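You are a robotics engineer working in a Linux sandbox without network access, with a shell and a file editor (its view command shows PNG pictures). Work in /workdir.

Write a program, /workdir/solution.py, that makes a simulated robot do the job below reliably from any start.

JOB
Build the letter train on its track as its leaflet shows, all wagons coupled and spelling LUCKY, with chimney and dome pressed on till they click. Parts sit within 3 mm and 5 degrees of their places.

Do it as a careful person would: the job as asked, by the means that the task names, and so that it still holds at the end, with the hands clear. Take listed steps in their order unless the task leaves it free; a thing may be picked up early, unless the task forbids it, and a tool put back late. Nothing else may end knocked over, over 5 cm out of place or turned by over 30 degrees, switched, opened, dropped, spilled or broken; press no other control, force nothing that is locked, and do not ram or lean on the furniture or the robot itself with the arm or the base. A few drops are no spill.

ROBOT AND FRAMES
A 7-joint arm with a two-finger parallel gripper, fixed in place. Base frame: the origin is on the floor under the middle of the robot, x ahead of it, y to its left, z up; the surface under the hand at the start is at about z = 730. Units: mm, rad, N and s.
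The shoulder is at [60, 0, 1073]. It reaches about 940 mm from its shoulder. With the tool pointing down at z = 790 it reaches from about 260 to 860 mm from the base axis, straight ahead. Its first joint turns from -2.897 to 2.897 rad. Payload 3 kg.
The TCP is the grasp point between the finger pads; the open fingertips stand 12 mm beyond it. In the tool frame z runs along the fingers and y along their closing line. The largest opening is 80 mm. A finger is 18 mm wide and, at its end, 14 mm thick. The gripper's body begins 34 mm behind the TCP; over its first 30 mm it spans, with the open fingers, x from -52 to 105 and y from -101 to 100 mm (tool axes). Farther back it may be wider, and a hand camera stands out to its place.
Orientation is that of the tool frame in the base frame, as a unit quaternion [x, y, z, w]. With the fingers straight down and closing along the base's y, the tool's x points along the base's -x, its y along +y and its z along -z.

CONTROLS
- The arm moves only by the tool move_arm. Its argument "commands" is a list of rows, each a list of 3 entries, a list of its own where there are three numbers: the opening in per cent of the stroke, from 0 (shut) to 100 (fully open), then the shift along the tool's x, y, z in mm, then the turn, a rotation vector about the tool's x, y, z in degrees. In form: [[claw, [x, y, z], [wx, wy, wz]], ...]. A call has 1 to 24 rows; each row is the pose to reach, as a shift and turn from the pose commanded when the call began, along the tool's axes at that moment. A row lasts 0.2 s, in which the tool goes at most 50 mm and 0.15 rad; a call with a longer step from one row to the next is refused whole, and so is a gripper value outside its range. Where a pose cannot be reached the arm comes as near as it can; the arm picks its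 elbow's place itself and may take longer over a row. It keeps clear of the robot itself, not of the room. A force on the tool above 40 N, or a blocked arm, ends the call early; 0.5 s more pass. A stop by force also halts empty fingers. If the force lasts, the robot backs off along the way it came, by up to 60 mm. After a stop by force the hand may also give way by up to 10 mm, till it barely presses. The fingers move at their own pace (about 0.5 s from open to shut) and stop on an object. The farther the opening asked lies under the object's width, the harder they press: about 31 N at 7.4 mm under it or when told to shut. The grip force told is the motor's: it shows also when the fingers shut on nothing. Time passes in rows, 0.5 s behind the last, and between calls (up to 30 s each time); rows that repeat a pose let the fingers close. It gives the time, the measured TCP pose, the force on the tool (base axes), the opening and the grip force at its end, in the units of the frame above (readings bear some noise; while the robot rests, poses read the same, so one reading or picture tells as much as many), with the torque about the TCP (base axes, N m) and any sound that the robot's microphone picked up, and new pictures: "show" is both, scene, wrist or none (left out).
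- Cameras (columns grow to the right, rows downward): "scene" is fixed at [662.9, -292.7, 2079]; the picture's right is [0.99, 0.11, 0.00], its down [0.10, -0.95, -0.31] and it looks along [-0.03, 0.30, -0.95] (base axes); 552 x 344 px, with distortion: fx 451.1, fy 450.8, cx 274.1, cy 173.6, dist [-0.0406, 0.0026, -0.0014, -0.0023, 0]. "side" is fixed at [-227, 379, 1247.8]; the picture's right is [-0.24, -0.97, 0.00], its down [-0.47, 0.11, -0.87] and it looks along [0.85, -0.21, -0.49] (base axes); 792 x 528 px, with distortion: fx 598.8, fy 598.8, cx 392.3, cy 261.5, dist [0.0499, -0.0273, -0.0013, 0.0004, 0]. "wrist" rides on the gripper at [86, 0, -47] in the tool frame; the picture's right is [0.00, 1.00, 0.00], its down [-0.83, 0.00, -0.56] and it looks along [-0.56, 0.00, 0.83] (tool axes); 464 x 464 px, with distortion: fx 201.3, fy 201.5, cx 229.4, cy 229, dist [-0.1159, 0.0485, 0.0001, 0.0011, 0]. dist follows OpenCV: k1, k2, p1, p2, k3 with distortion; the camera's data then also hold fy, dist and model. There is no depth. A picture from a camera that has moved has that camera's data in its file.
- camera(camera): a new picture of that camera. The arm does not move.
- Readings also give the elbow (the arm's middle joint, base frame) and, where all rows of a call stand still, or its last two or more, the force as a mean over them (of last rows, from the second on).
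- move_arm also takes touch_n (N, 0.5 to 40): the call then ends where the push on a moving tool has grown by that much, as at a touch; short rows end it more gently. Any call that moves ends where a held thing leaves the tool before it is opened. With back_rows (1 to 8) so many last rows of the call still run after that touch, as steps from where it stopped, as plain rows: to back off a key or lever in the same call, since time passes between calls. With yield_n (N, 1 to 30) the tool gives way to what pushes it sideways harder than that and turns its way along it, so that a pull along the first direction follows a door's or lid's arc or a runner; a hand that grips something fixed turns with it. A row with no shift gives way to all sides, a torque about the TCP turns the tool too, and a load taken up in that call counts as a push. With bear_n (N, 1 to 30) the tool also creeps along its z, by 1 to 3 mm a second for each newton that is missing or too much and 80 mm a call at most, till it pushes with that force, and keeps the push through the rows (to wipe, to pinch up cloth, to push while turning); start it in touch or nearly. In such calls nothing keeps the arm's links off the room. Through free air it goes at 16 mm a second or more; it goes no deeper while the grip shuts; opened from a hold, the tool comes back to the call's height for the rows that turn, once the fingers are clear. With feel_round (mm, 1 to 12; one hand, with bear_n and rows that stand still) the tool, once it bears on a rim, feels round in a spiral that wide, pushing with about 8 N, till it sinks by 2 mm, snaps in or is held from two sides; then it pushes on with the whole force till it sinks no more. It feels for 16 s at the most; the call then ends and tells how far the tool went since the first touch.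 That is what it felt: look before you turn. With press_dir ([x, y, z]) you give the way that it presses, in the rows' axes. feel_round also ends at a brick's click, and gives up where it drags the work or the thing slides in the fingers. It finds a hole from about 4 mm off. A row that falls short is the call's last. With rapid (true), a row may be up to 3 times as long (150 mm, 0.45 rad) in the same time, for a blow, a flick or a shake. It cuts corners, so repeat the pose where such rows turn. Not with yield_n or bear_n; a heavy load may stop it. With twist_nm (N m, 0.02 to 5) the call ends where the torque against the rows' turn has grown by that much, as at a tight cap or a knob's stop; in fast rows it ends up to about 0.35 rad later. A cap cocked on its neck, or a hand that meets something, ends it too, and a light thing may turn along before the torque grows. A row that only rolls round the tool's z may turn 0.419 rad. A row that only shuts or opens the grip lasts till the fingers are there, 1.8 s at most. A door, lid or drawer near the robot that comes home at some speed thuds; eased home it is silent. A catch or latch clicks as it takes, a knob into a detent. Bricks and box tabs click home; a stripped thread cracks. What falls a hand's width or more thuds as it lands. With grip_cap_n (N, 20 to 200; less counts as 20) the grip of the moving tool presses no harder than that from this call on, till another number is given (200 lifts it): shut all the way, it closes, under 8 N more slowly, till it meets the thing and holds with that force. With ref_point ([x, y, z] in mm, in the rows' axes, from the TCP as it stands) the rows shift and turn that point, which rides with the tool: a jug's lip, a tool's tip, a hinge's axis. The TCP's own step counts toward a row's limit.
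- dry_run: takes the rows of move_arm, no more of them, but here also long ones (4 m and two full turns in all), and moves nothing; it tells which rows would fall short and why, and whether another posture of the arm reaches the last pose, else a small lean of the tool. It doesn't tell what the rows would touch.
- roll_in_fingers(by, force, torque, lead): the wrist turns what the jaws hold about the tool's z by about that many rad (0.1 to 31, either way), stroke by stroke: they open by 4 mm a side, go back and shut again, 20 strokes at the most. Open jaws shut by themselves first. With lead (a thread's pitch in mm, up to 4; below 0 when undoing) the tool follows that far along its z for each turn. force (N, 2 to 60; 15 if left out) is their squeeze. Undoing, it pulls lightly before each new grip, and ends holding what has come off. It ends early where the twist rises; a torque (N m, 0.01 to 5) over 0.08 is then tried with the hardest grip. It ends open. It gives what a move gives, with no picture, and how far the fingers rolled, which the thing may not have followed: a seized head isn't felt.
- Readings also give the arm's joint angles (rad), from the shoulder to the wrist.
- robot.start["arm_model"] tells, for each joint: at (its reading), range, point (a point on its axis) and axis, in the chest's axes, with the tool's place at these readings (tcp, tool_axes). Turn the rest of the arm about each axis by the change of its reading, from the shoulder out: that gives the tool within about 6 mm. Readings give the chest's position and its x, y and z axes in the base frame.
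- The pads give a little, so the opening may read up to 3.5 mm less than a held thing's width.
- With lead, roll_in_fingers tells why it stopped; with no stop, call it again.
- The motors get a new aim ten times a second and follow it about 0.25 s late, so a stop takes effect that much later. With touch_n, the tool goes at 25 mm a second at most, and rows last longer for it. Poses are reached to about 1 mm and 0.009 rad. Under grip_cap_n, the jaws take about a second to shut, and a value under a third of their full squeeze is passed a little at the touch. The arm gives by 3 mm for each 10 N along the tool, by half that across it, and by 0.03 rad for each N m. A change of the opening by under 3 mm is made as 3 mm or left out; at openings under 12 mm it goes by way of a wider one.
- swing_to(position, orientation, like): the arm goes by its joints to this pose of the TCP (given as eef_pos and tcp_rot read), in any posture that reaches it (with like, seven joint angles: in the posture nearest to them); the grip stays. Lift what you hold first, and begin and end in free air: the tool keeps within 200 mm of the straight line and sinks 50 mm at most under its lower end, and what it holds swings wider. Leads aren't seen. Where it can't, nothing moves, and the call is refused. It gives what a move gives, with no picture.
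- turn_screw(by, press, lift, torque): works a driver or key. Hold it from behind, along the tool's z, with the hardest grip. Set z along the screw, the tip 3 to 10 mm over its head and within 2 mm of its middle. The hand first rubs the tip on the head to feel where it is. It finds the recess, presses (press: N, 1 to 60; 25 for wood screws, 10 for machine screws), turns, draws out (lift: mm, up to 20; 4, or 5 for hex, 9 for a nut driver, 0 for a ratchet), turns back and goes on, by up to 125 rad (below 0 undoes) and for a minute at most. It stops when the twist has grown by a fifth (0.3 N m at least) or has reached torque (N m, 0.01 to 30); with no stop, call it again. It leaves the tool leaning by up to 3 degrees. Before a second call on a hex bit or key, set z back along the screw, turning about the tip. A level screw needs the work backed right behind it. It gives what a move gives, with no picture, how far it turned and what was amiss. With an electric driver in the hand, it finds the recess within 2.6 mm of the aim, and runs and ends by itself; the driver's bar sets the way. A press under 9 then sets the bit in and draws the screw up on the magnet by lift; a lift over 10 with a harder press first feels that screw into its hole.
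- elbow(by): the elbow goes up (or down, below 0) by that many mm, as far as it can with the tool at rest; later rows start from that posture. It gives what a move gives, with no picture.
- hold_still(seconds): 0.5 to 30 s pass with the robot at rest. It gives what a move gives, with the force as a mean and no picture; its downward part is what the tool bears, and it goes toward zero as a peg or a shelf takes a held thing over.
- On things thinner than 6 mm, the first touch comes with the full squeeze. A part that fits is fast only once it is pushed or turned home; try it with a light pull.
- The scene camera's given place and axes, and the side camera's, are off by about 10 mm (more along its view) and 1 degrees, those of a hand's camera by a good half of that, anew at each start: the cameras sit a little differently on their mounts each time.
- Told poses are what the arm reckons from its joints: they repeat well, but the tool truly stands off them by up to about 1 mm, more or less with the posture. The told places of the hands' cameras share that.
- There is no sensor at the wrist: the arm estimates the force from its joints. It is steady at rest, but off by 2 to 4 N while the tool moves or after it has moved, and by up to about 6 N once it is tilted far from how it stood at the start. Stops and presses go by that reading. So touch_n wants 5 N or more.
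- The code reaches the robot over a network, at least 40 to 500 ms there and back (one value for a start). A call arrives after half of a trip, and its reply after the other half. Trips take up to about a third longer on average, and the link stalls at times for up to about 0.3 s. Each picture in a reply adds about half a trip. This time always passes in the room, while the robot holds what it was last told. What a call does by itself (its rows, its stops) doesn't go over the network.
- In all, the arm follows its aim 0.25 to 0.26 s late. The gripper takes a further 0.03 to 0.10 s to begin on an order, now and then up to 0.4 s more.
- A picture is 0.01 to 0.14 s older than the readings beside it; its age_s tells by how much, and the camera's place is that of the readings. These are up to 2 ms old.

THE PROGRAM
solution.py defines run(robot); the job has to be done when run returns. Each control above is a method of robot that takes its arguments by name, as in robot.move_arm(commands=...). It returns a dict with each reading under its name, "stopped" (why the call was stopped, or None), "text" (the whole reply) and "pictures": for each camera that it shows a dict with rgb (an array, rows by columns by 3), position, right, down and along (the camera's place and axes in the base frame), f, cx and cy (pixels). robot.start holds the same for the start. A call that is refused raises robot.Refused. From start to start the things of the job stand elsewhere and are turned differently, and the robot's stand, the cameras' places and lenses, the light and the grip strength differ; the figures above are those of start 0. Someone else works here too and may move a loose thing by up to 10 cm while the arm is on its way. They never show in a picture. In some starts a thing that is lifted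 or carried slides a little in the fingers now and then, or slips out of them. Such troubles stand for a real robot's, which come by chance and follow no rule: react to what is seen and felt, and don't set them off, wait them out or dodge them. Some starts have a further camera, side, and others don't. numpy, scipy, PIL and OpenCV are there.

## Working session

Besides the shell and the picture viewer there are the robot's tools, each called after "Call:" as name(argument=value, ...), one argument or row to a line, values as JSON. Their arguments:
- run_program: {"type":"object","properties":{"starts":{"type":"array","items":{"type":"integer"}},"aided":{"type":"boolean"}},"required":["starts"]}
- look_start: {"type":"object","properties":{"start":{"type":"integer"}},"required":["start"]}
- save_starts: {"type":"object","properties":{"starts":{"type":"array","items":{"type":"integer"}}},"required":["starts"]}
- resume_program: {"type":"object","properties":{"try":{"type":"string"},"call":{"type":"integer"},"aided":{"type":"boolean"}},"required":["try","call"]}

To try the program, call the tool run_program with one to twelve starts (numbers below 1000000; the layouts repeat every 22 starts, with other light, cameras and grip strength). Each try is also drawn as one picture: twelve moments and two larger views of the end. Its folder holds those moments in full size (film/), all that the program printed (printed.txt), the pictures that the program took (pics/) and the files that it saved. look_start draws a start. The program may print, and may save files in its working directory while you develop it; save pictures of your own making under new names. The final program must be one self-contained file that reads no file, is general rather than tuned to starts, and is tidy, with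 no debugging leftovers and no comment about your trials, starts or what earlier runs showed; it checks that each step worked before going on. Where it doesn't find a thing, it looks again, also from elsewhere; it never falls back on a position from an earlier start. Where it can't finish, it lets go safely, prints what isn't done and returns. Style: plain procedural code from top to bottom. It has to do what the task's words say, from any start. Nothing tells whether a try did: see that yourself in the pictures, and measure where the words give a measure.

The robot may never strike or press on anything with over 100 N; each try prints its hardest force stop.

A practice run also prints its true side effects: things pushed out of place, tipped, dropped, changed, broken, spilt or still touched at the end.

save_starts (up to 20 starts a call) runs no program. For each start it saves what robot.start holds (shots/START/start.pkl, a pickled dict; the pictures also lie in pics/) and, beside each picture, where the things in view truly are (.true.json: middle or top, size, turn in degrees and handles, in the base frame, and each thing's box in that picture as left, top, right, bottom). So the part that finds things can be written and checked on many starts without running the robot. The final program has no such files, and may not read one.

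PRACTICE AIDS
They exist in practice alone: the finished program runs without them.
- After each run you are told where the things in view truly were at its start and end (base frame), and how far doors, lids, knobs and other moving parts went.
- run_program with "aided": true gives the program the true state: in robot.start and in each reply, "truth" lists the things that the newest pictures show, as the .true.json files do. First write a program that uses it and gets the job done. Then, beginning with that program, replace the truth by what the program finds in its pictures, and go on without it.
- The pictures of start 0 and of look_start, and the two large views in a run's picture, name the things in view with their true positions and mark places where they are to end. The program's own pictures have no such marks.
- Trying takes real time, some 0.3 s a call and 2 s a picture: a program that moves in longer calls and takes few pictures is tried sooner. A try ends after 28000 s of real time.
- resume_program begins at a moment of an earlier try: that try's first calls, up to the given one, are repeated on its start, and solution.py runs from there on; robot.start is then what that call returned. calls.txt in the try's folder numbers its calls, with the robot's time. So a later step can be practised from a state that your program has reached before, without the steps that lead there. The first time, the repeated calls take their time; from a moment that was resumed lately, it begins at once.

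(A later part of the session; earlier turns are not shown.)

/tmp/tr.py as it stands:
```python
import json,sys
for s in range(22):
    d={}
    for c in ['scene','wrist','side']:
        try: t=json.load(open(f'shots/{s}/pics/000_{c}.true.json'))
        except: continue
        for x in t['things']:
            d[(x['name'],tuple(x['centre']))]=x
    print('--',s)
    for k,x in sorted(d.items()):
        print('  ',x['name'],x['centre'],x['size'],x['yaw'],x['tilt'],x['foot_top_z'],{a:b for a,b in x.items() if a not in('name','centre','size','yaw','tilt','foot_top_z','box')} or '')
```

View /tmp/m0.png

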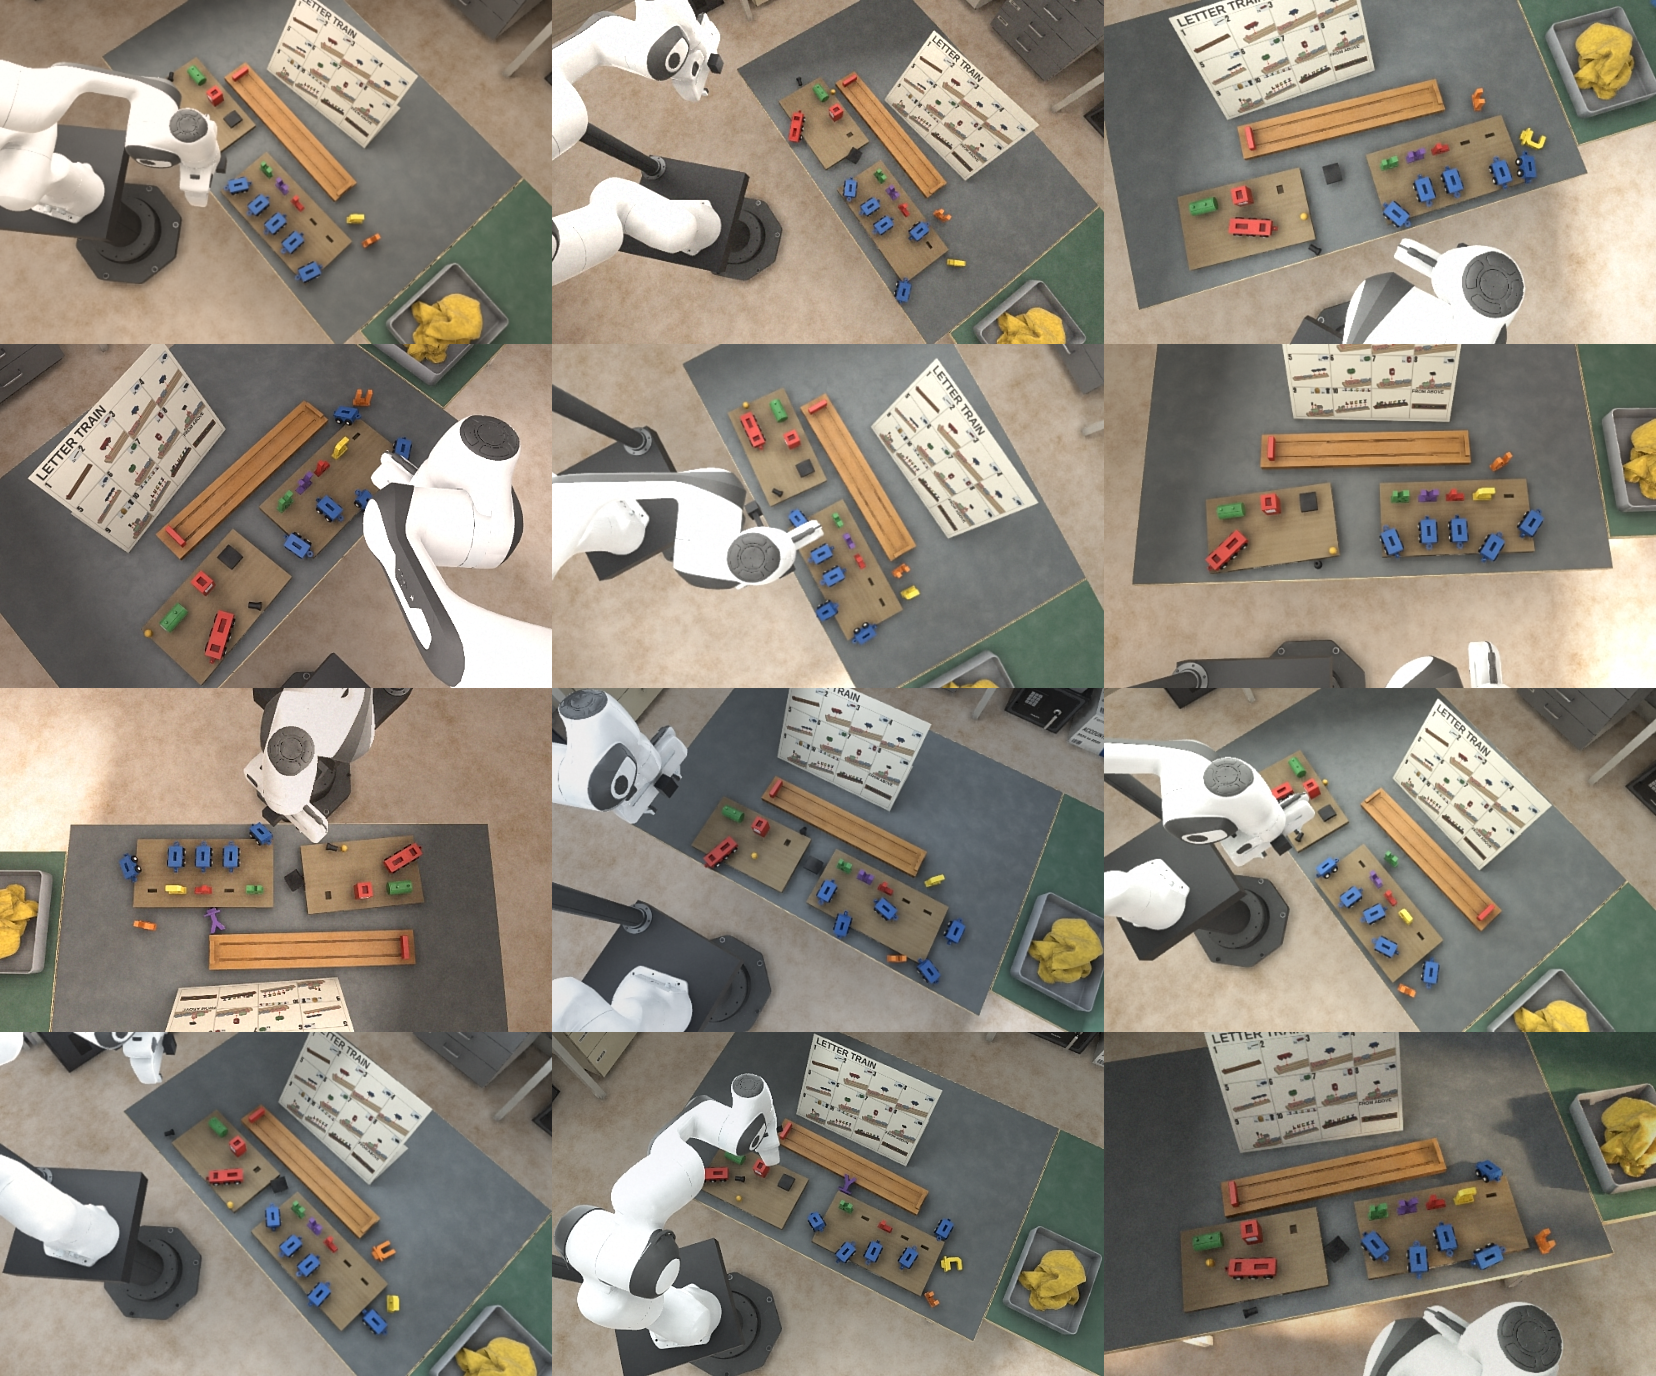

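View /tmp/a.png

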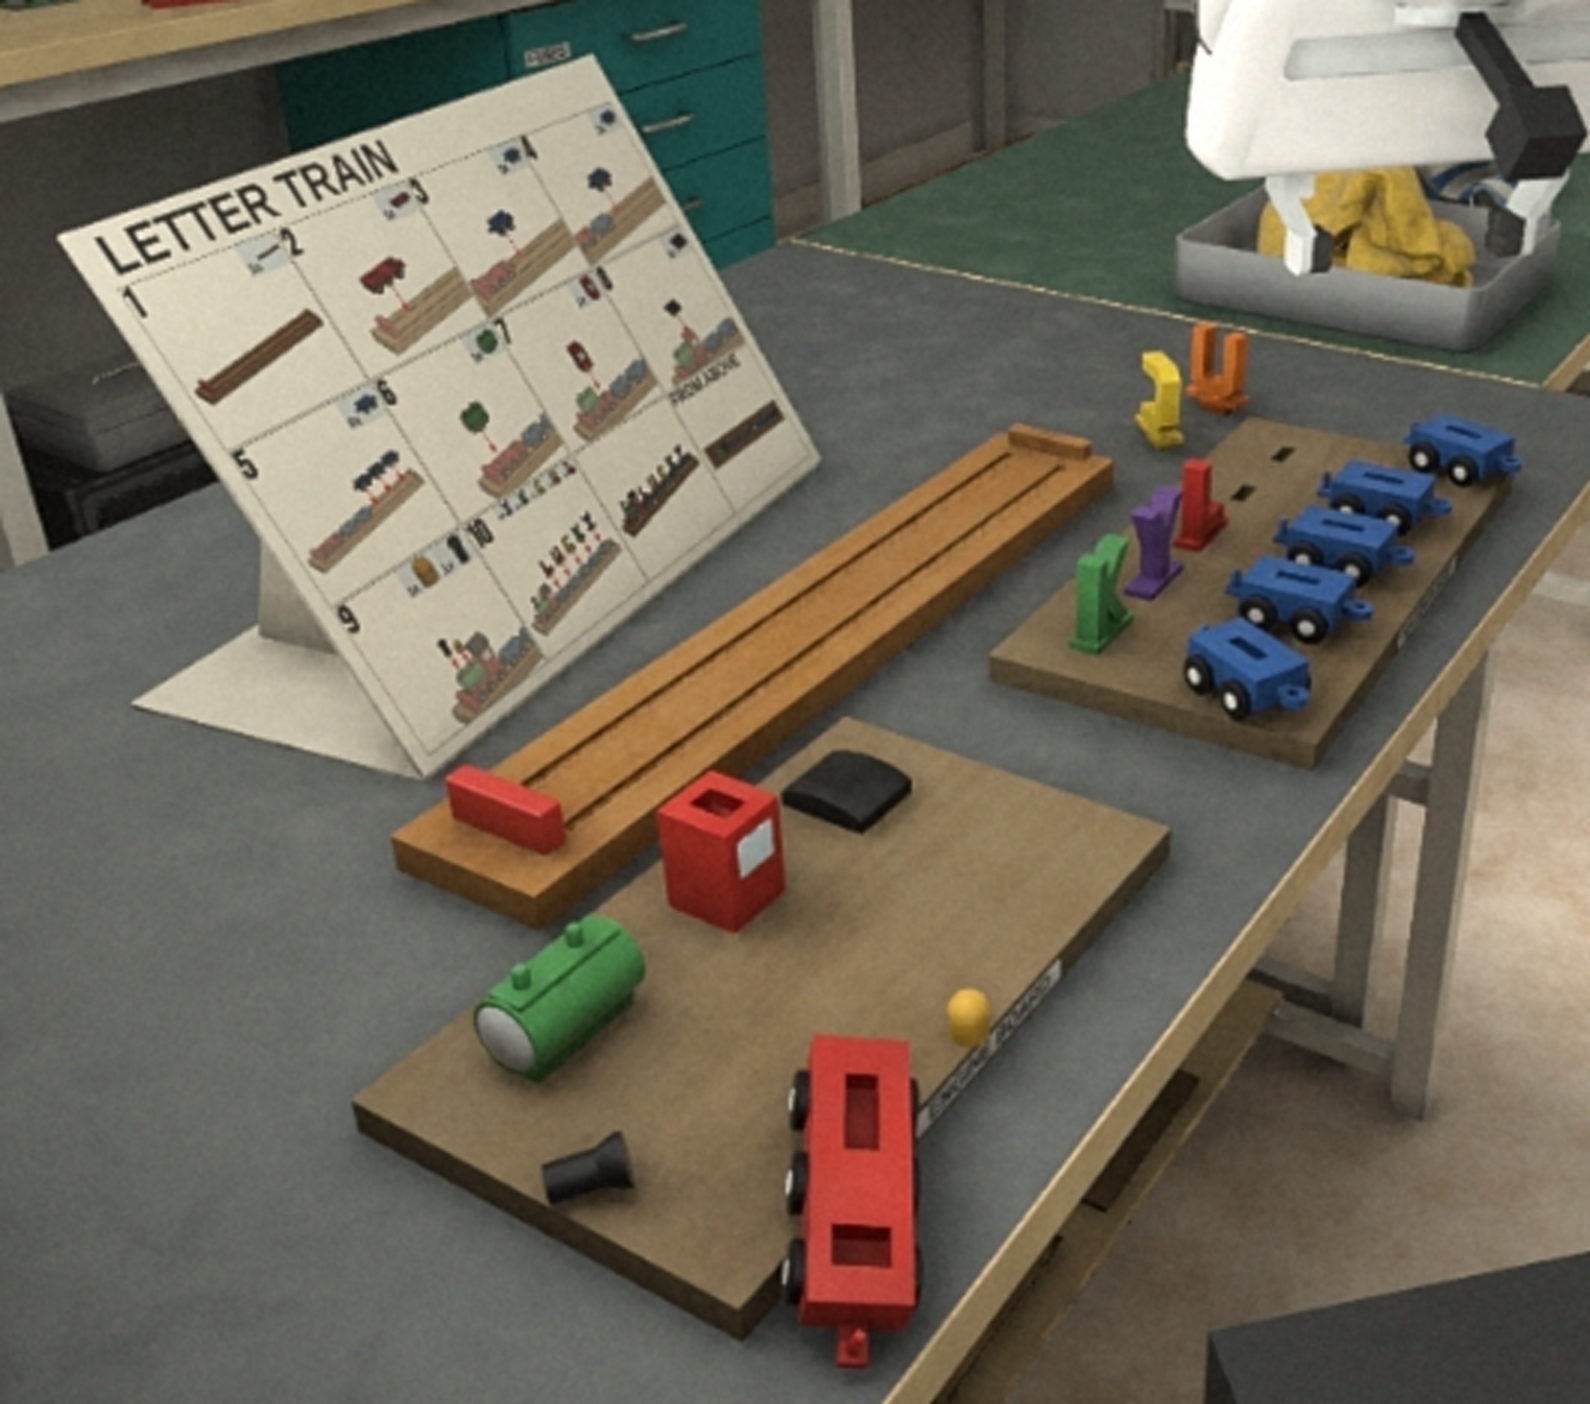

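```bash
cd /workdir; python3 /tmp/tr.py | sed 's/\.0//g' | tail -n +221 | sed 's/\[[0-9]*, [0-9]*, [0-9]*\] \(-\?[0-9]* [0-9]* \[\)/\1/' 
```

```text
   yellow letter [807, 78, 761] 79 0 [730, 793] 
-- 13
   cab roof [568, 358, 749] -42 0 [739, 760] 
   display track [744, 358, 753] -43 0 [730, 776] 
   engine boiler [425, 485, 765] -42 0 [737, 793] 
   engine cab [501, 417, 768] -42 0 [737, 799] 
   engine chassis [383, 369, 761] 43 0 [747, 775] 
   engine chimney [456, 543, 744] 89 180 [730, 759] 
   green letter [700, 212, 768] -45 0 [737, 800] 
   orange letter [898, 14, 768] -45 0 [737, 800] 
   purple letter [762, 254, 749] -43 59 [725, 773] 
   red letter [799, 113, 768] -45 0 [737, 800] 
   train wagon [584, 159, 761] -9 0 [747, 775] 
   train wagon [681, 102, 761] 45 0 [747, 775] 
   train wagon [734, 49, 761] 45 0 [747, 775] 
   train wagon [798, -93, 752] 136 25 [730, 774] 
   train wagon [932, -73, 744] 26 0 [730, 758] 
   yellow letter [949, 93, 761] -77 0 [730, 793] 
-- 14
   cab roof [468, 386, 749] -39 0 [739, 760] 
   display track [618, 410, 753] -44 0 [730, 776] 
   engine boiler [318, 505, 765] -39 0 [737, 793] 
   engine cab [397, 442, 768] -39 0 [737, 799] 
   engine chassis [270, 379, 761] -166 0 [747, 775] 
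   engine chimney [336, 275, 739] -159 82 [723, 754] 
   green letter [600, 249, 768] -45 0 [737, 800] 
   orange letter [917, 51, 761] -19 0 [730, 793] 
   purple letter [649, 200, 768] -45 0 [737, 800] 
   red letter [698, 150, 768] -45 0 [737, 800] 
   train wagon [497, 183, 761] -89 0 [747, 775] 
   train wagon [580, 139, 761] 45 0 [747, 775] 
   train wagon [633, 86, 761] 45 0 [747, 775] 
   train wagon [662, -28, 752] 128 25 [729, 775] 
   train wagon [861, 2, 745] -39 4 [728, 762] 
   yellow letter [815, 149, 761] 159 0 [730, 793] 
-- 15
   cab roof [384, 344, 749] -45 0 [739, 760] 
   display track [595, 351, 753] -48 0 [730, 776] 
   engine boiler [249, 480, 765] -45 0 [737, 793] 
   engine cab [320, 408, 768] -45 0 [737, 799] 
   engine chassis [224, 370, 761] 38 0 [747, 775] 
   engine chimney [168, 394, 756] -131 83 [744, 768] 
   green letter [559, 212, 768] -45 0 [737, 800] 
   orange letter [825, -51, 761] -100 0 [730, 793] 
   purple letter [608, 163, 768] -45 0 [737, 800] 
   red letter [658, 113, 768] -45 0 [737, 800] 
   train wagon [490, 178, 761] -42 0 [747, 775] 
   train wagon [498, 65, 754] -126 28 [722, 787] 
   train wagon [593, 49, 761] 45 0 [747, 775] 
   train wagon [646, -4, 761] 45 0 [747, 775] 
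   train wagon [699, -58, 761] 45 0 [747, 775] 
   yellow letter [930, 45, 761] -112 0 [730, 793] 
-- 16
   cab roof [540, 430, 744] 148 27 [723, 764] 
   display track [628, 575, 753] -42 0 [730, 776] 
   engine boiler [360, 623, 765] -45 0 [737, 793] 
   engine cab [431, 552, 768] -45 0 [737, 799] 
   engine chassis [272, 494, 752] -38 25 [730, 774] 
   engine chimney [435, 428, 756] 81 82 [740, 771] 
   green letter [629, 354, 768] -45 0 [737, 800] 
   orange letter [867, 89, 761] -89 0 [730, 793] 
   purple letter [679, 304, 768] -45 0 [737, 800] 
   red letter [802, 326, 738] -39 92 [728, 749] 
   train wagon [534, 299, 761] -157 0 [747, 775] 
   train wagon [611, 243, 761] 45 0 [747, 775] 
   train wagon [664, 190, 761] 45 0 [747, 775] 
   train wagon [717, 137, 761] 45 0 [747, 775] 
   train wagon [742, 19, 752] -99 20 [725, 780] 
   yellow letter [895, 202, 761] -56 0 [730, 793] 
-- 17
   cab roof [98, 603, 749] 0 0 [739, 760] 
   display track [312, 742, 753] 180 0 [730, 776] 
   engine boiler [-93, 604, 765] 0 0 [737, 793] 
   engine cab [8, 604, 768] 0 0 [737, 799] 
   engine chassis [-5, 492, 761] 61 0 [747, 775] 
   engine chimney [124, 486, 756] -143 83 [744, 768] 
   green letter [295, 595, 768] 0 0 [737, 800] 
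   orange letter [663, 472, 761] -76 0 [730, 793] 
   purple letter [365, 595, 768] 0 0 [737, 800] 
   red letter [435, 595, 768] 0 0 [737, 800] 
   train wagon [250, 478, 761] -133 0 [747, 775] 
   train wagon [360, 504, 761] 90 0 [747, 775] 
   train wagon [435, 504, 761] 90 0 [747, 775] 
   train wagon [510, 504, 761] 90 0 [747, 775] 
   train wagon [577, 537, 761] 80 0 [747, 775] 
   yellow letter [665, 641, 761] -42 0 [730, 793] 
-- 18
   cab roof [580, 373, 740] 32 0 [730, 751] 
   display track [651, 443, 753] -46 0 [730, 776] 
   engine boiler [302, 670, 746] -158 79 [724, 768] 
   engine cab [431, 481, 768] -45 0 [737, 799] 
   engine chassis [301, 429, 761] 66 0 [747, 775] 
   engine chimney [314, 549, 756] 130 82 [740, 771] 
   green letter [629, 283, 768] -45 0 [737, 800] 
   orange letter [940, 101, 761] -50 0 [730, 793] 
   purple letter [679, 233, 768] -45 0 [737, 800] 
   red letter [803, 210, 753] -37 47 [725, 781] 
   train wagon [555, 252, 761] -90 0 [747, 775] 
   train wagon [595, 161, 761] -141 0 [747, 775] 
   train wagon [664, 119, 761] 45 0 [747, 775] 
   train wagon [717, 66, 761] 45 0 [747, 775] 
   train wagon [811, -17, 753] -84 22 [722, 784] 
   yellow letter [879, 140, 761] -88 0 [730, 793] 
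-- 19
   cab roof [410, 288, 743] -116 19 [723, 763] 
   display track [530, 363, 753] -46 0 [730, 776] 
   engine boiler [226, 488, 765] -53 0 [737, 793] 
   engine cab [288, 407, 768] -53 0 [737, 799] 
   engine chassis [109, 405, 761] 161 0 [747, 775] 
   engine chimney [234, 389, 756] 103 82 [740, 771] 
   green letter [502, 220, 768] -46 0 [737, 800] 
   orange letter [780, -33, 761] 39 0 [730, 793] 
   purple letter [550, 169, 768] -46 0 [737, 800] 
   red letter [599, 118, 768] -46 0 [737, 800] 
   train wagon [370, 167, 752] 51 25 [730, 774] 
   train wagon [481, 109, 761] 44 0 [747, 775] 
   train wagon [532, 55, 761] 44 0 [747, 775] 
   train wagon [587, 13, 761] -145 0 [747, 775] 
   train wagon [638, -111, 752] -143 25 [730, 774] 
   yellow letter [816, 49, 738] -58 92 [728, 749] 
-- 20
   cab roof [457, 247, 740] 54 0 [730, 751] 
   display track [624, 337, 753] -46 0 [730, 776] 
   engine boiler [268, 482, 765] -42 0 [737, 793] 
   engine cab [344, 414, 768] -42 0 [737, 799] 
   engine chassis [126, 405, 752] 140 25 [730, 774] 
   engine chimney [293, 379, 756] 25 82 [740, 771] 
   green letter [559, 212, 768] -45 0 [737, 800] 
   orange letter [711, -116, 761] 44 0 [730, 793] 
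   purple letter [650, 223, 750] 135 55 [725, 776] 
   red letter [658, 113, 768] -45 0 [737, 800] 
   train wagon [436, 116, 752] 155 25 [729, 775] 
   train wagon [540, 102, 761] 45 0 [747, 775] 
   train wagon [596, 21, 761] -105 0 [747, 775] 
   train wagon [680, -53, 761] -161 0 [747, 775] 
   train wagon [830, 58, 744] -92 0 [730, 758] 
   yellow letter [707, 64, 768] -45 0 [737, 800] 
-- 21
   cab roof [481, 262, 740] 121 0 [730, 751] 
   display track [589, 460, 753] -49 0 [730, 776] 
   engine boiler [326, 527, 765] -47 0 [737, 793] 
   engine cab [396, 452, 768] -47 0 [737, 799] 
   engine chassis [181, 480, 755] -95 21 [728, 781] 
   engine chimney [282, 422, 756] -169 82 [740, 771] 
   green letter [655, 291, 750] 125 57 [725, 775] 
   orange letter [825, 144, 761] 4 0 [730, 793] 
   purple letter [643, 198, 768] -45 0 [737, 800] 
   red letter [693, 149, 768] -45 0 [737, 800] 
   train wagon [517, 200, 761] 52 0 [747, 775] 
   train wagon [575, 137, 761] 45 0 [747, 775] 
   train wagon [599, 34, 753] -32 25 [728, 777] 
   train wagon [718, -88, 753] -133 26 [720, 786] 
   train wagon [885, 71, 744] 135 0 [730, 758] 
   yellow letter [742, 99, 768] -45 0 [737, 800] 
```

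View /tmp/m1.png

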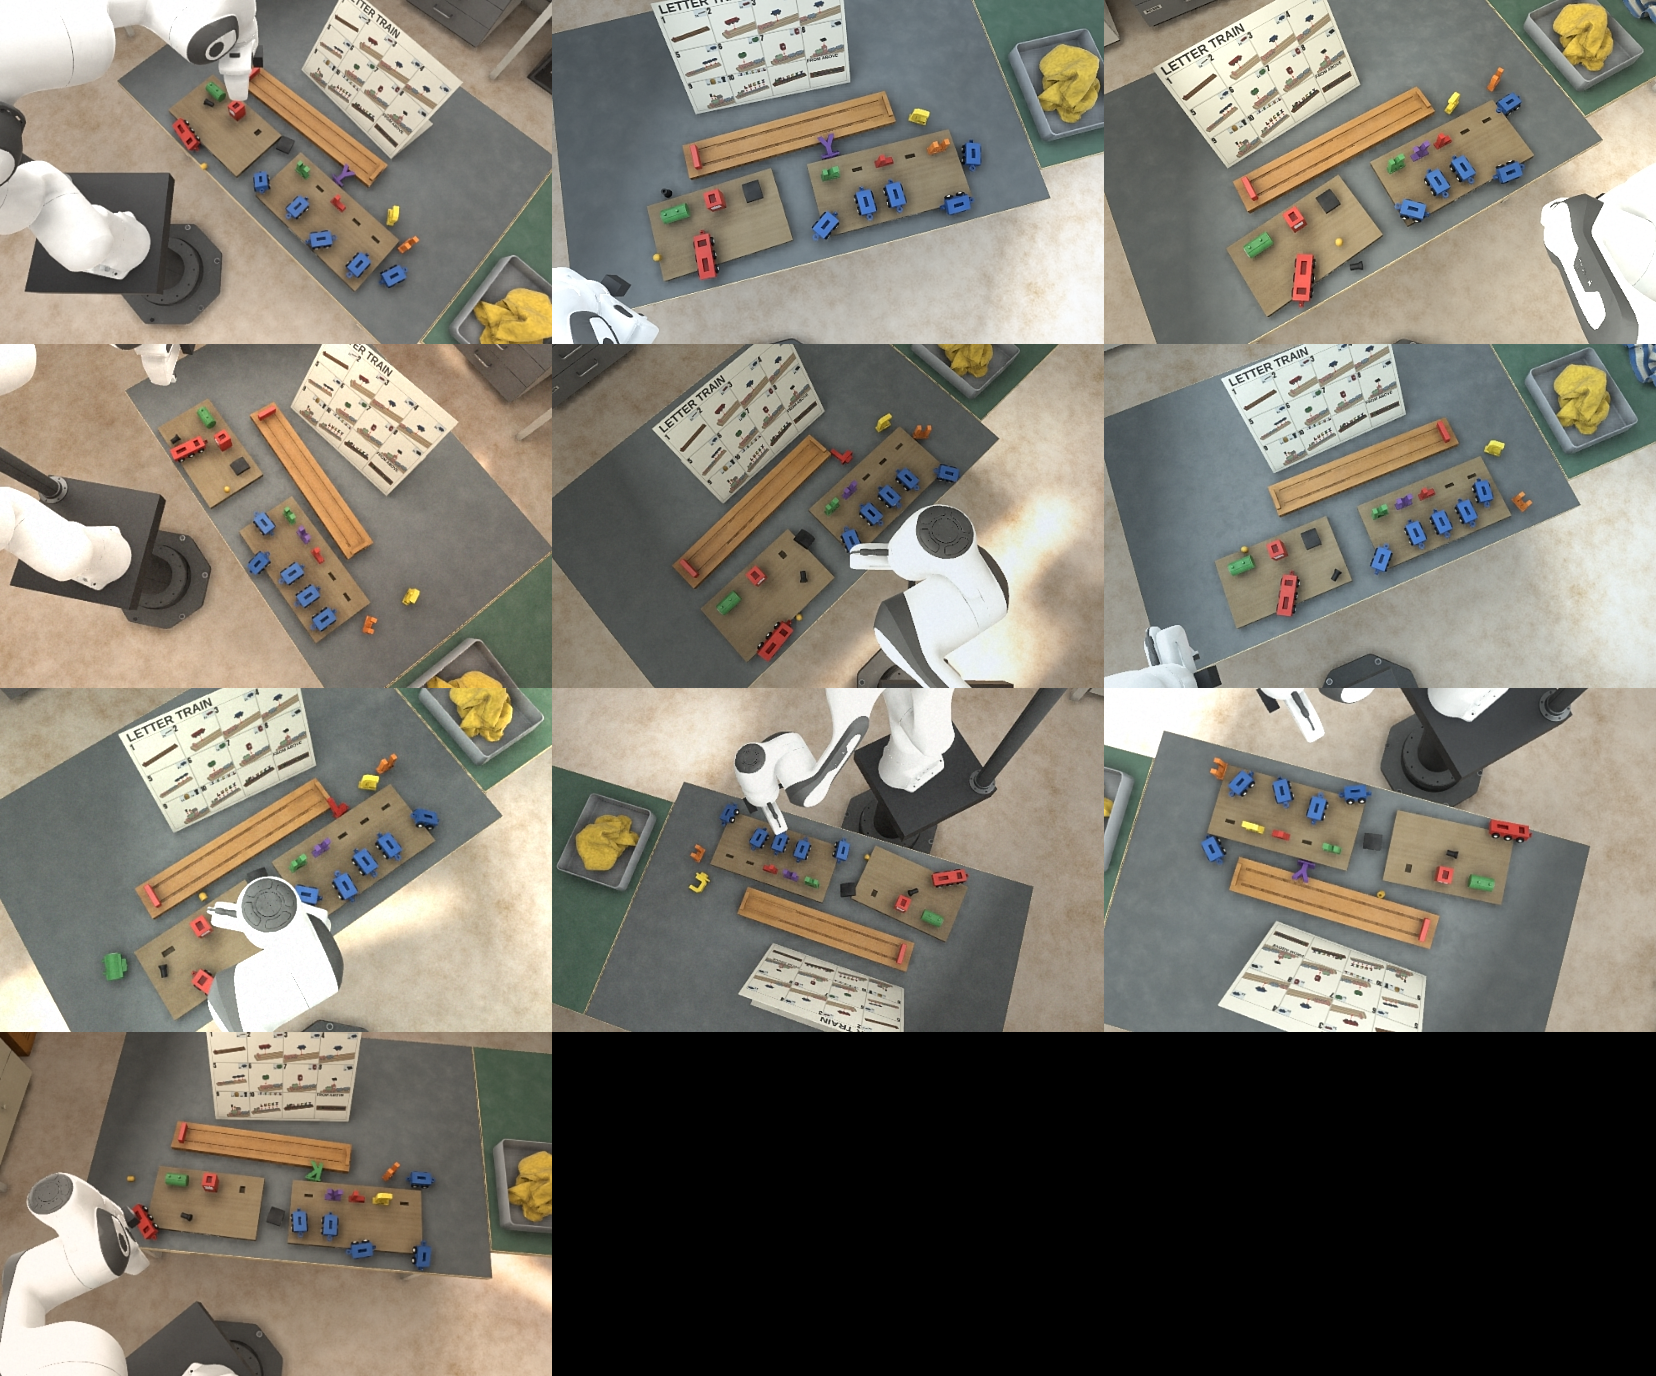

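```bash
cd /workdir; python3 -c "
import pickle,numpy as np
for s in range(22):
    d=pickle.load(open(f'shots/{s}/start.pkl','rb'))
    w=d['pictures']['wrist']; sc=d['pictures']['scene']
    print(s,d['eef_pos'],d['tcp_rot'],d['chest position'],d['arm_model']['point'][0],d['arm_model']['axis'][0],np.round(d['joint angles'],2).tolist(),list(d['pictures']),w['f'],w['cx'],w['cy'],w['dist'][:2],w['rgb'].shape,sc['position'],sc['f'])
"
```

```text
0 [477.6, 26.8, 1010.2] [0.0, 1.0, 0.001, -0.001] [0.1, -0.1, 1073.0] [60.0, 0.0, 0.0] [0.0, 0.0, 1.0] [0.03, -0.31, 0.04, 2.57, 0.02, 0.88, 0.05] ['scene', 'wrist', 'side'] 201.3 229.4 229.0 [-0.1159  0.0485] (464, 464, 3) [ 662.9 -292.7 2079. ] 451.1
1 [102.4, 386.3, 1067.8] [0.0, 1.0, 0.0, 0.0] [-0.3, -0.1, 1073.0] [60.0, 0.0, 0.0] [0.0, 0.0, 1.0] [1.32, -0.49, 0.13, 2.57, 0.07, 1.06, 1.4] ['scene', 'wrist', 'side'] 201.3 229.4 229.0 [-0.1159  0.0485] (464, 464, 3) [ 506.    -5.1 1794.5] 305.7
2 [400.5, 6.0, 1076.0] [-0.001, 1.0, 0.0, -0.001] [-0.1, 0.2, 1073.0] [60.0, 0.0, 0.0] [0.0, 0.0, 1.0] [0.03, -0.66, -0.01, 2.68, -0.01, 1.13, 0.03] ['scene', 'wrist', 'side'] 201.3 229.4 229.0 [-0.1159  0.0485] (464, 464, 3) [ 358.3  141.7 1829. ] 426.4
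3 [392.0, 286.9, 1054.3] [0.003, 1.0, 0.002, 0.001] [0.0, 0.0, 1073.0] [60.0, 0.0, 0.0] [0.0, 0.0, 1.0] [0.68, -0.31, 0.03, 2.45, 0.01, 1.0, 0.71] ['scene', 'wrist', 'side'] 201.3 229.4 229.0 [-0.1159  0.0485] (464, 464, 3) [  32.5  289.6 1753.1] 427.0
4 [347.6, 439.1, 1037.4] [0.0, 1.0, 0.0, 0.0] [0.0, -0.1, 1073.0] [60.0, 0.0, 0.0] [0.0, 0.0, 1.0] [0.99, -0.03, 0.0, 2.2, 0.0, 0.98, 0.99] ['scene', 'wrist', 'side'] 201.3 229.4 229.0 [-0.1159  0.0485] (464, 464, 3) [ 365.9  530.4 1798.9] 345.5
5 [449.3, 155.8, 988.6] [0.0, 1.0, 0.0, 0.0] [0.0, -0.1, 1073.1] [60.0, 0.0, 0.0] [0.0, 0.0, 1.0] [0.37, -0.27, 0.01, 2.6, 0.0, 0.81, 0.38] ['scene', 'wrist', 'side'] 201.3 229.4 229.0 [-0.1159  0.0485] (464, 464, 3) [ 283.1  301.6 1785.5] 420.4
6 [441.9, 274.7, 1005.8] [-0.001, 1.0, 0.0, 0.0] [0.1, 0.1, 1072.9] [60.0, 0.0, 0.0] [0.0, 0.0, 1.0] [0.62, -0.14, 0.0, 2.42, 0.0, 0.87, 0.62] ['scene', 'wrist', 'side'] 201.3 229.4 229.0 [-0.1159  0.0485] (464, 464, 3) [ 660.4  447.8 1811.5] 394.9
7 [-118.9, 470.3, 1062.1] [0.0, 1.0, 0.0, 0.0] [0.0, 0.0, 1073.1] [60.0, 0.0, 0.0] [0.0, 0.0, 1.0] [1.42, -0.14, 0.5, 2.23, 0.08, 1.03, 1.88] ['scene', 'wrist', 'side'] 201.3 229.4 229.0 [-0.1159  0.0485] (464, 464, 3) [ 375.9  315.1 1774. ] 348.9
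8 [236.6, 404.6, 1021.6] [0.0, 1.0, 0.0, 0.0] [-0.0, 0.2, 1073.0] [60.0, 0.0, 0.0] [0.0, 0.0, 1.0] [1.15, -0.26, 0.01, 2.49, 0.0, 0.91, 1.16] ['scene', 'wrist', 'side'] 201.3 229.4 229.0 [-0.1159  0.0485] (464, 464, 3) [ 596.7  419.6 1758.5] 339.0
9 [283.1, 403.8, 1030.9] [-0.001, 1.0, 0.001, 0.0] [0.2, 0.0, 1073.1] [60.0, 0.0, 0.0] [0.0, 0.0, 1.0] [1.05, -0.21, 0.01, 2.42, 0.0, 0.93, 1.06] ['scene', 'wrist', 'side'] 201.3 229.4 229.0 [-0.1159  0.0485] (464, 464, 3) [ 611.7 -238.9 1781.3] 358.8
10 [414.2, 376.0, 993.1] [0.0, 1.0, 0.0, -0.001] [0.0, 0.0, 1072.9] [60.0, 0.0, 0.0] [0.0, 0.0, 1.0] [0.8, 0.0, 0.01, 2.28, 0.0, 0.86, 0.82] ['scene', 'wrist', 'side'] 201.3 229.4 229.0 [-0.1159  0.0485] (464, 464, 3) [ 422.2 -178.5 2138.9] 451.1
11 [506.0, -29.3, 989.8] [0.0, 1.0, 0.0, 0.0] [-0.0, 0.1, 1072.8] [60.0, 0.0, 0.0] [0.0, 0.0, 1.0] [0.01, -0.19, -0.08, 2.51, -0.02, 0.82, -0.05] ['scene', 'wrist', 'side'] 201.3 229.4 229.0 [-0.1159  0.0485] (464, 464, 3) [ 387.7   77.4 1730.2] 451.1
12 [401.2, 354.7, 1032.7] [-0.001, 1.0, 0.0, 0.001] [0.1, -0.0, 1072.9] [60.0, 0.0, 0.0] [0.0, 0.0, 1.0] [0.8, -0.12, 0.0, 2.31, 0.0, 0.95, 0.8] ['scene', 'wrist', 'side'] 201.3 229.4 229.0 [-0.1159  0.0485] (464, 464, 3) [ 492.1 -167.  1756.4] 368.1
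13 [245.3, 388.8, 992.2] [0.0, 1.0, 0.0, 0.0] [0.1, -0.0, 1073.1] [60.0, 0.0, 0.0] [0.0, 0.0, 1.0] [1.11, -0.24, 0.01, 2.56, 0.0, 0.82, 1.12] ['scene', 'wrist', 'side'] 201.3 229.4 229.0 [-0.1159  0.0485] (464, 464, 3) [ 463.4   94.5 1788.5] 424.0
14 [465.0, -137.6, 984.0] [0.001, 1.0, 0.001, 0.0] [-0.1, 0.1, 1072.9] [60.0, 0.0, 0.0] [0.0, 0.0, 1.0] [0.33, -0.29, -0.66, 2.57, -0.24, 0.82, -0.14] ['scene', 'wrist', 'side'] 201.3 229.4 229.0 [-0.1159  0.0485] (464, 464, 3) [ 194.6  181.5 1733. ] 421.2
15 [236.0, 458.7, 1060.4] [-0.001, 1.0, 0.0, 0.001] [0.0, 0.1, 1072.8] [60.0, 0.0, 0.0] [0.0, 0.0, 1.0] [1.2, -0.15, 0.01, 2.28, 0.0, 1.02, 1.2] ['scene', 'wrist', 'side'] 201.3 229.4 229.0 [-0.1159  0.0485] (464, 464, 3) [ 566.7  -58.1 1780.2] 363.2
16 [430.8, 223.5, 1080.2] [0.0, 1.0, 0.0, 0.0] [0.0, -0.1, 1073.0] [60.0, 0.0, 0.0] [0.0, 0.0, 1.0] [0.51, -0.35, 0.03, 2.42, 0.01, 1.07, 0.53] ['scene', 'wrist', 'side'] 201.3 229.4 229.0 [-0.1159  0.0485] (464, 464, 3) [ 323.6  363.5 1819.3] 390.1
17 [-140.6, 358.4, 1084.5] [0.0, 1.0, 0.0, 0.0] [-0.0, -0.0, 1073.1] [60.0, 0.0, 0.0] [0.0, 0.0, 1.0] [0.96, -0.79, 0.95, 2.43, 0.64, 1.3, 1.55] ['scene', 'wrist', 'side'] 201.3 229.4 229.0 [-0.1159  0.0485] (464, 464, 3) [ 183.7  343.4 1812.9] 407.6
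18 [432.6, 310.5, 1024.6] [-0.001, 1.0, 0.0, 0.0] [0.0, 0.0, 1072.9] [60.0, 0.0, 0.0] [0.0, 0.0, 1.0] [0.69, -0.13, 0.0, 2.35, 0.0, 0.92, 0.69] ['scene', 'wrist', 'side'] 201.3 229.4 229.0 [-0.1159  0.0485] (464, 464, 3) [ 350.8  291.1 1839.4] 451.1
19 [526.2, 16.7, 976.6] [0.0, 1.0, 0.0, 0.0] [0.1, 0.0, 1073.0] [60.0, 0.0, 0.0] [0.0, 0.0, 1.0] [0.03, -0.11, 0.01, 2.46, 0.0, 0.79, 0.04] ['scene', 'wrist', 'side'] 201.3 229.4 229.0 [-0.1159  0.0485] (464, 464, 3) [ 578.9  502.6 2120.1] 451.1
20 [469.1, -38.0, 1033.9] [0.001, 1.0, 0.0, 0.0] [-0.1, 0.2, 1073.1] [60.0, 0.0, 0.0] [0.0, 0.0, 1.0] [-0.07, -0.37, -0.02, 2.56, -0.01, 0.95, -0.09] ['scene', 'wrist', 'side'] 201.3 229.4 229.0 [-0.1159  0.0485] (464, 464, 3) [ 513.   342.7 1804.2] 401.5
21 [153.7, 376.6, 999.7] [-0.002, 1.0, 0.0, 0.0] [-0.1, -0.1, 1072.8] [60.0, 0.0, 0.0] [0.0, 0.0, 1.0] [1.3, -0.39, 0.03, 2.68, 0.01, 0.85, 1.31] ['scene', 'wrist', 'side'] 201.3 229.4 229.0 [-0.1159  0.0485] (464, 464, 3) [ 295.    11.5 1796.9] 377.9
```

Call:
look_start(
  start=8,
)

```text
t: 0.0
eef_pos: [236.6, 404.6, 1021.6]
tcp_rot: [0.0, 1.0, 0.0, 0.0]
contact_force: [0.0, 0.0, 0.0]
ft_torque: [0.0, 0.0, 0.0]
width: 80.1
finger_force: 0.0
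joint angles: [1.147, -0.255, 0.012, 2.489, 0.003, 0.909, 1.155]
elbow: [59.2, -0.1, 1399.9]
chest position: [-0.0, 0.2, 1073.0]
chest axes: [[1.0, -0.0002, 0.0], [0.0002, 1.0, 0.0], [0.0, 0.0, 1.0]]
pictures: runs/003_start8/pics/000_scene.png, runs/003_start8/pics/000_wrist.png, runs/003_start8/pics/000_side.png
```

View /workdir/runs/003_start8/pics/000_scene.png

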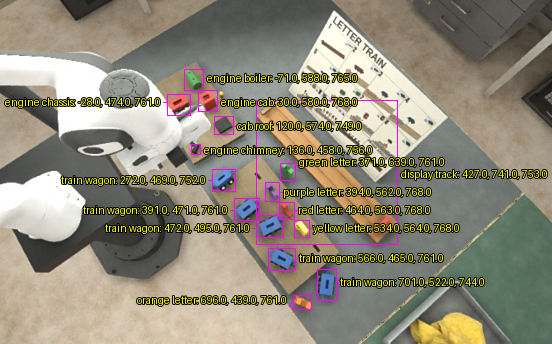

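View /workdir/runs/003_start8/pics/000_side.png

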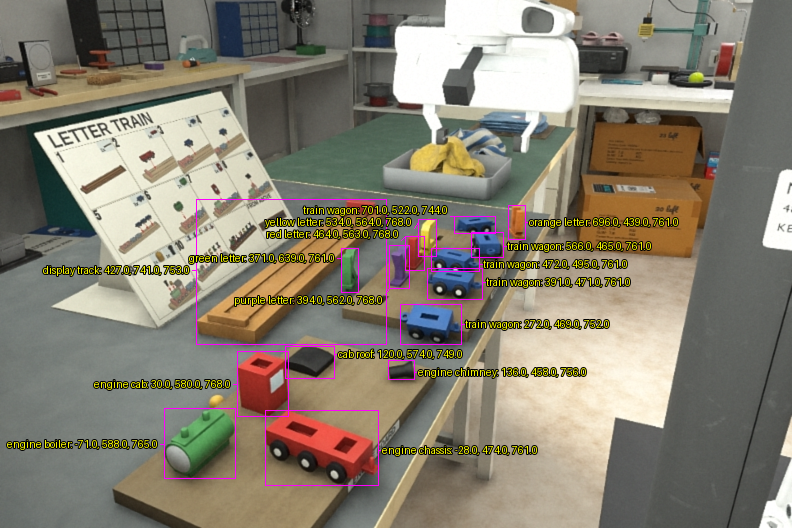

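```bash
mkdir -p /workdir/dev; cd /workdir; cat > dev/base.py <<'E'
import numpy as np, cv2, pickle, time, os
from scipy.spatial.transform import Rotation as Rot

def T_of(p,R):
    T=np.eye(4);T[:3,:3]=R;T[:3,3]=p;return T
def pose_of(r): return T_of(np.array(r['eef_pos'],float),Rot.from_quat(r['tcp_rot']).as_matrix())
class S: pass
LOG=[]
def init(robot):
    S.robot=robot;S.r=robot.start;S.cmd=pose_of(robot.start);S.claw=100
def go(T,claw=None,show=None,step=45,ang=0.13,**kw):
    if claw is None: claw=S.claw
    S.claw=claw
    T0=S.cmd.copy()
    d=T[:3,3]-T0[:3,3]; w=Rot.from_matrix(T0[:3,:3].T@T[:3,:3]).as_rotvec()
    n=max(1,int(np.ceil(max(np.linalg.norm(d)/step,np.linalg.norm(w)/ang))))
    P=[T_of(T0[:3,3]+d*k/n,T0[:3,:3]@Rot.from_rotvec(w*k/n).as_matrix()) for k in range(1,n+1)]
    if show: P+= [P[-1]]*2
    while P:
        ch,P=P[:24],P[24:]
        rows=[]
        for Q in ch:
            D=np.linalg.inv(S.cmd)@Q
            rows.append([claw,D[:3,3].tolist(),np.degrees(Rot.from_matrix(D[:3,:3]).as_rotvec()).tolist()])
        a=dict(commands=rows,**kw)
        if show and not P: a['show']=show
        S.r=S.robot.move_arm(**a)
        S.cmd=ch[-1]
        M=pose_of(S.r)
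        err=np.linalg.norm(M[:3,3]-S.cmd[:3,3])
        if S.r['stopped'] or err>4:
            print('STOP',S.r['text']);S.cmd=M;break
    E=np.linalg.inv(S.cmd)@pose_of(S.r)
    print('go',np.round(T[:3,3]),'err',np.round(E[:3,3],2),np.round(np.degrees(Rot.from_matrix(E[:3,:3]).as_rotvec()),2),np.round(S.r['joint angles'],2),S.r['contact_force'],S.r['t'])
    if show: LOG.append(S.r)
    return S.r
def tool(yaw,tilt=0,side=0):
    """yaw: heading of -x tool (deg); tilt>0: fingers point toward heading"""
    return (Rot.from_euler('z',yaw,degrees=True)*Rot.from_euler('y',180-tilt,degrees=True)*Rot.from_euler('x',side,degrees=True)).as_matrix()
CAMP=np.array([86,0,-47.]);CAMA=np.array([-.562,0,.827])
def aim(p,yaw,tilt,dist):
    R=tool(yaw,tilt)
    return T_of(np.array(p)-R@(CAMP+CAMA*dist),R)
def dump(name='log.pkl'):
    pickle.dump(LOG,open(name,'wb'))
E
python3 - <<'E'
import pickle,numpy as np,cv2
d=pickle.load(open('/workdir/shots/0/start.pkl','rb'))
def ray(p,uv):
    K=np.array([[p['f'],0,p['cx']],[0,p['fy'],p['cy']],[0,0,1]])
    x=cv2.undistortPoints(np.array([[uv]],float),K,p['dist'])[0,0]
    v=p['right']*x[0]+p['down']*x[1]+p['along'];return p['position'],v/np.linalg.norm(v)
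def tri(a,b):
    A=np.zeros((3,3));B=np.zeros(3)
    for o,v in (a,b):
        M=np.eye(3)-np.outer(v,v);A+=M;B+=M@o
    return np.linalg.solve(A,B)
P=d['pictures']
for s,c in [((191,318),(267,71)),((323,213),(370,148)),((247,79),(418,72))]:
    print(tri(ray(P['side'],s),ray(P['scene'],c)))
E
```

```text
[554.59246018 492.97263656 744.40738384]
[911.82724448 253.74532893 732.2481021 ]
[984.41897732 378.05883546 995.91378967]
```

```bash
cd /workdir; cat dev/base.py > solution.py; cat >> solution.py <<'E'

def run(robot):
    init(robot)
    A=np.array([555,493,738.]);B=np.array([912,254,738.]);U=np.array([72.5,124,260.])
    yaw=56
    for u,v in [(.2,.7),(.45,.7),(.75,.7),(.75,.42),(.45,.42),(.2,.42),(.2,.2),(.45,.2),(.7,.2),(.87,.2)]:
        p=A+(B-A)*u+U*v
        go(aim(p,yaw,22 if v>.3 else 10,150 if v>.3 else 165),show='both' if u==.2 else 'wrist')
    go(T_of([560,150,950],tool(45)))
    # parts
    for p in [(535,65,760),(640,95,770),(720,27,770)]:
        for yaw in (-45,45):
            go(aim(p,yaw,0,165),show='wrist')
    for p in [(492,286,750),(429,349,770),(357,422,765),(272,415,756),(250,323,755)]:
        for yaw in (45,135):
            go(aim(p,yaw,0,165),show='wrist')
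    dump()
E
```

```text
(no output)
```

Call:
run_program(
  starts=[0],
  aided=true,
)

```text
start 0: the program ran to its end; ended at 88 s after 27 calls; force stops 0; side effects: none; picture: runs/004_start0/film.png
truly, at the start (base frame, mm): display track middle [670.0, 273.0, 753.0], turned -45.0 degrees; engine chassis middle [236.0, 323.0, 755.0], turned 170.0 degrees; engine boiler middle [357.0, 422.0, 765.0], turned -45.0 degrees; engine cab middle [429.0, 349.0, 768.0], turned -45.0 degrees; cab roof middle [492.0, 286.0, 749.0], turned -45.0 degrees; train wagon middle [535.0, 65.0, 761.0], turned 20.0 degrees; red letter middle [720.0, 27.0, 768.0], turned -42.0 degrees; train wagon middle [603.0, 10.0, 761.0], turned 48.0 degrees; orange letter middle [943.0, -62.0, 761.0], turned 32.0 degrees; train wagon middle [658.0, -40.0, 761.0], turned 48.0 degrees; yellow letter middle [895.0, -2.0, 761.0], turned 4.0 degrees; train wagon middle [714.0, -91.0, 761.0], turned 48.0 degrees; green letter middle [616.0, 122.0, 768.0], turned -42.0 degrees; train wagon middle [767.0, -171.0, 761.0], turned 31.0 degrees; purple letter middle [668.0, 74.0, 768.0], turned -42.0 degrees; engine chimney middle [272.0, 415.0, 756.0], turned 165.0 degrees
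truly, at the end (base frame, mm): display track middle [670.0, 273.0, 753.0], turned -45.0 degrees; engine chassis middle [236.0, 323.0, 755.0], turned 170.0 degrees; engine boiler middle [357.0, 422.0, 765.0], turned -45.0 degrees; engine cab middle [429.0, 349.0, 768.0], turned -45.0 degrees; cab roof middle [492.0, 286.0, 749.0], turned -45.0 degrees; train wagon middle [535.0, 65.0, 761.0], turned 20.0 degrees; red letter middle [720.0, 27.0, 768.0], turned -42.0 degrees; train wagon middle [603.0, 10.0, 761.0], turned 48.0 degrees; orange letter middle [943.0, -62.0, 761.0], turned 32.0 degrees; train wagon middle [658.0, -40.0, 761.0], turned 48.0 degrees; yellow letter middle [895.0, -2.0, 761.0], turned 4.0 degrees; train wagon middle [714.0, -91.0, 761.0], turned 48.0 degrees; green letter middle [616.0, 122.0, 768.0], turned -42.0 degrees; train wagon middle [767.0, -171.0, 761.0], turned 31.0 degrees; purple letter middle [668.0, 74.0, 768.0], turned -42.0 degrees; engine chimney middle [272.0, 415.0, 756.0], turned 165.0 degrees
s stretched; short by 38.0 mm and 0.0 rad)
joints allow a turn about the tool's z of: [2.793, -2.967]
chest position: [0.1, -0.1, 1073.0]
chest axes: [[1.0, 0.0, 0.0], [0.0, 1.0, 0.0], [0.0, 0.0, 1.0]]
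go [868. 291. 877.] err [0. 0. 0.] [-0. -0. -0.] [ 0.31  1.31  0.16  0.5  -0.06  1.19 -0.62] [-0.5, -1.3, 2.8] 21.2
go [560. 150. 950.] err [ 0.14  0.28 -0.4 ] [0.   0.   0.33] [ 0.19  0.09  0.1   2.3  -0.01  0.75 -0.48] [0.1, 0.4, 1.9] 24.5
go [530.  70. 849.] err [ 0.41 -0.64 -0.75] [0.3  0.12 0.18] [ 0.22  0.2  -0.07  2.48  0.03  0.46  0.92] [0.6, -0.6, 1.9] 28.4
go [530.  60. 849.] err [ 0.27  0.64 -0.95] [0.17 0.19 0.08] [-0.01  0.2   0.13  2.49 -0.07  0.46 -0.6 ] [0.8, 1.7, 2.1] 32.5
go [635. 100. 859.] err [ 0.69 -0.35 -0.55] [0.26 0.02 0.13] [ 0.28  0.42 -0.1   2.09  0.06  0.64  0.92] [0.7, -0.8, 1.6] 36.4
go [635.  90. 859.] err [ 0.2   0.99 -0.75] [ 0.06  0.15 -0.03] [-0.01  0.42  0.17  2.1  -0.12  0.63 -0.55] [0.8, -1.0, 0.8] 40.5
go [715.  32. 859.] err [ 0.55 -0.49 -0.35] [0.15 0.06 0.03] [ 0.17  0.59 -0.13  1.8   0.11  0.76  0.77] [-0.5, 1.4, 1.5] 44.5
go [715.  22. 859.] err [-0.01  0.92 -0.95] [-0.04  0.11  0.08] [-0.1   0.59  0.15  1.8  -0.12  0.76 -0.67] [0.2, -0.4, 2.2] 48.6
go [487. 281. 839.] err [-0.08  1.13 -0.75] [-0.04  0.11  0.08] [ 0.3   0.32  0.27  2.35 -0.18  0.49 -0.07] [0.0, 0.3, 0.5] 51.7
go [497. 281. 839.] err [-1.   -0.21 -0.75] [-0.47  0.07  0.18] [ 0.    0.38  0.54  2.31 -0.38  0.54 -1.51] [1.0, -1.1, 0.7] 55.7
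go [424. 344. 859.] err [-0.08  1.27 -0.65] [0.11 0.04 0.23] [ 0.39  0.25  0.36  2.4  -0.18  0.52  0.1 ] [-0.4, 1.9, -0.6] 59.7
go [434. 344. 859.] err [-0.65 -0.57 -1.05] [0.15 0.06 0.03] [ 0.13  0.3   0.59  2.36 -0.33  0.55 -1.38] [-0.8, 0.4, 0.5] 63.7
go [352. 417. 854.] err [-0.44  0.92 -0.55] [ 0.21  0.09 -0.18] [ 0.56  0.29  0.38  2.36 -0.22  0.53  0.33] [1.5, 1.3, 0.0] 67.8
go [362. 417. 854.] err [-0.58  0.07 -0.85] [ 0.11 -0.04  0.18] [ 0.28  0.35  0.63  2.34 -0.39  0.56 -1.13] [0.4, 1.2, 1.6] 71.8
go [267. 410. 845.] err [-0.58  0.92 -0.85] [-0.    0.   -0.03] [ 0.63  0.2   0.44  2.53 -0.21  0.44  0.47] [0.9, 1.0, 0.7] 75.9
go [277. 410. 845.] err [-1.   -0.78 -0.55] [-0.11  0.04  0.03] [ 0.36  0.26  0.68  2.5  -0.37  0.46 -1.01] [0.0, -0.9, 1.9] 79.8
go [245. 318. 844.] err [-0.86  1.06 -1.25] [-0.11 -0.04  0.23] [ 0.45 -0.01  0.61  2.82  0.02  0.32  0.25] [1.1, 0.4, 0.6] 83.8
go [255. 318. 844.] err [-0.93  0.   -0.55] [-0.04 -0.11  0.18] [ 0.45  0.    0.58  2.81  0.    0.33 -1.33] [1.0, 0.4, 0.6] 87.8
```

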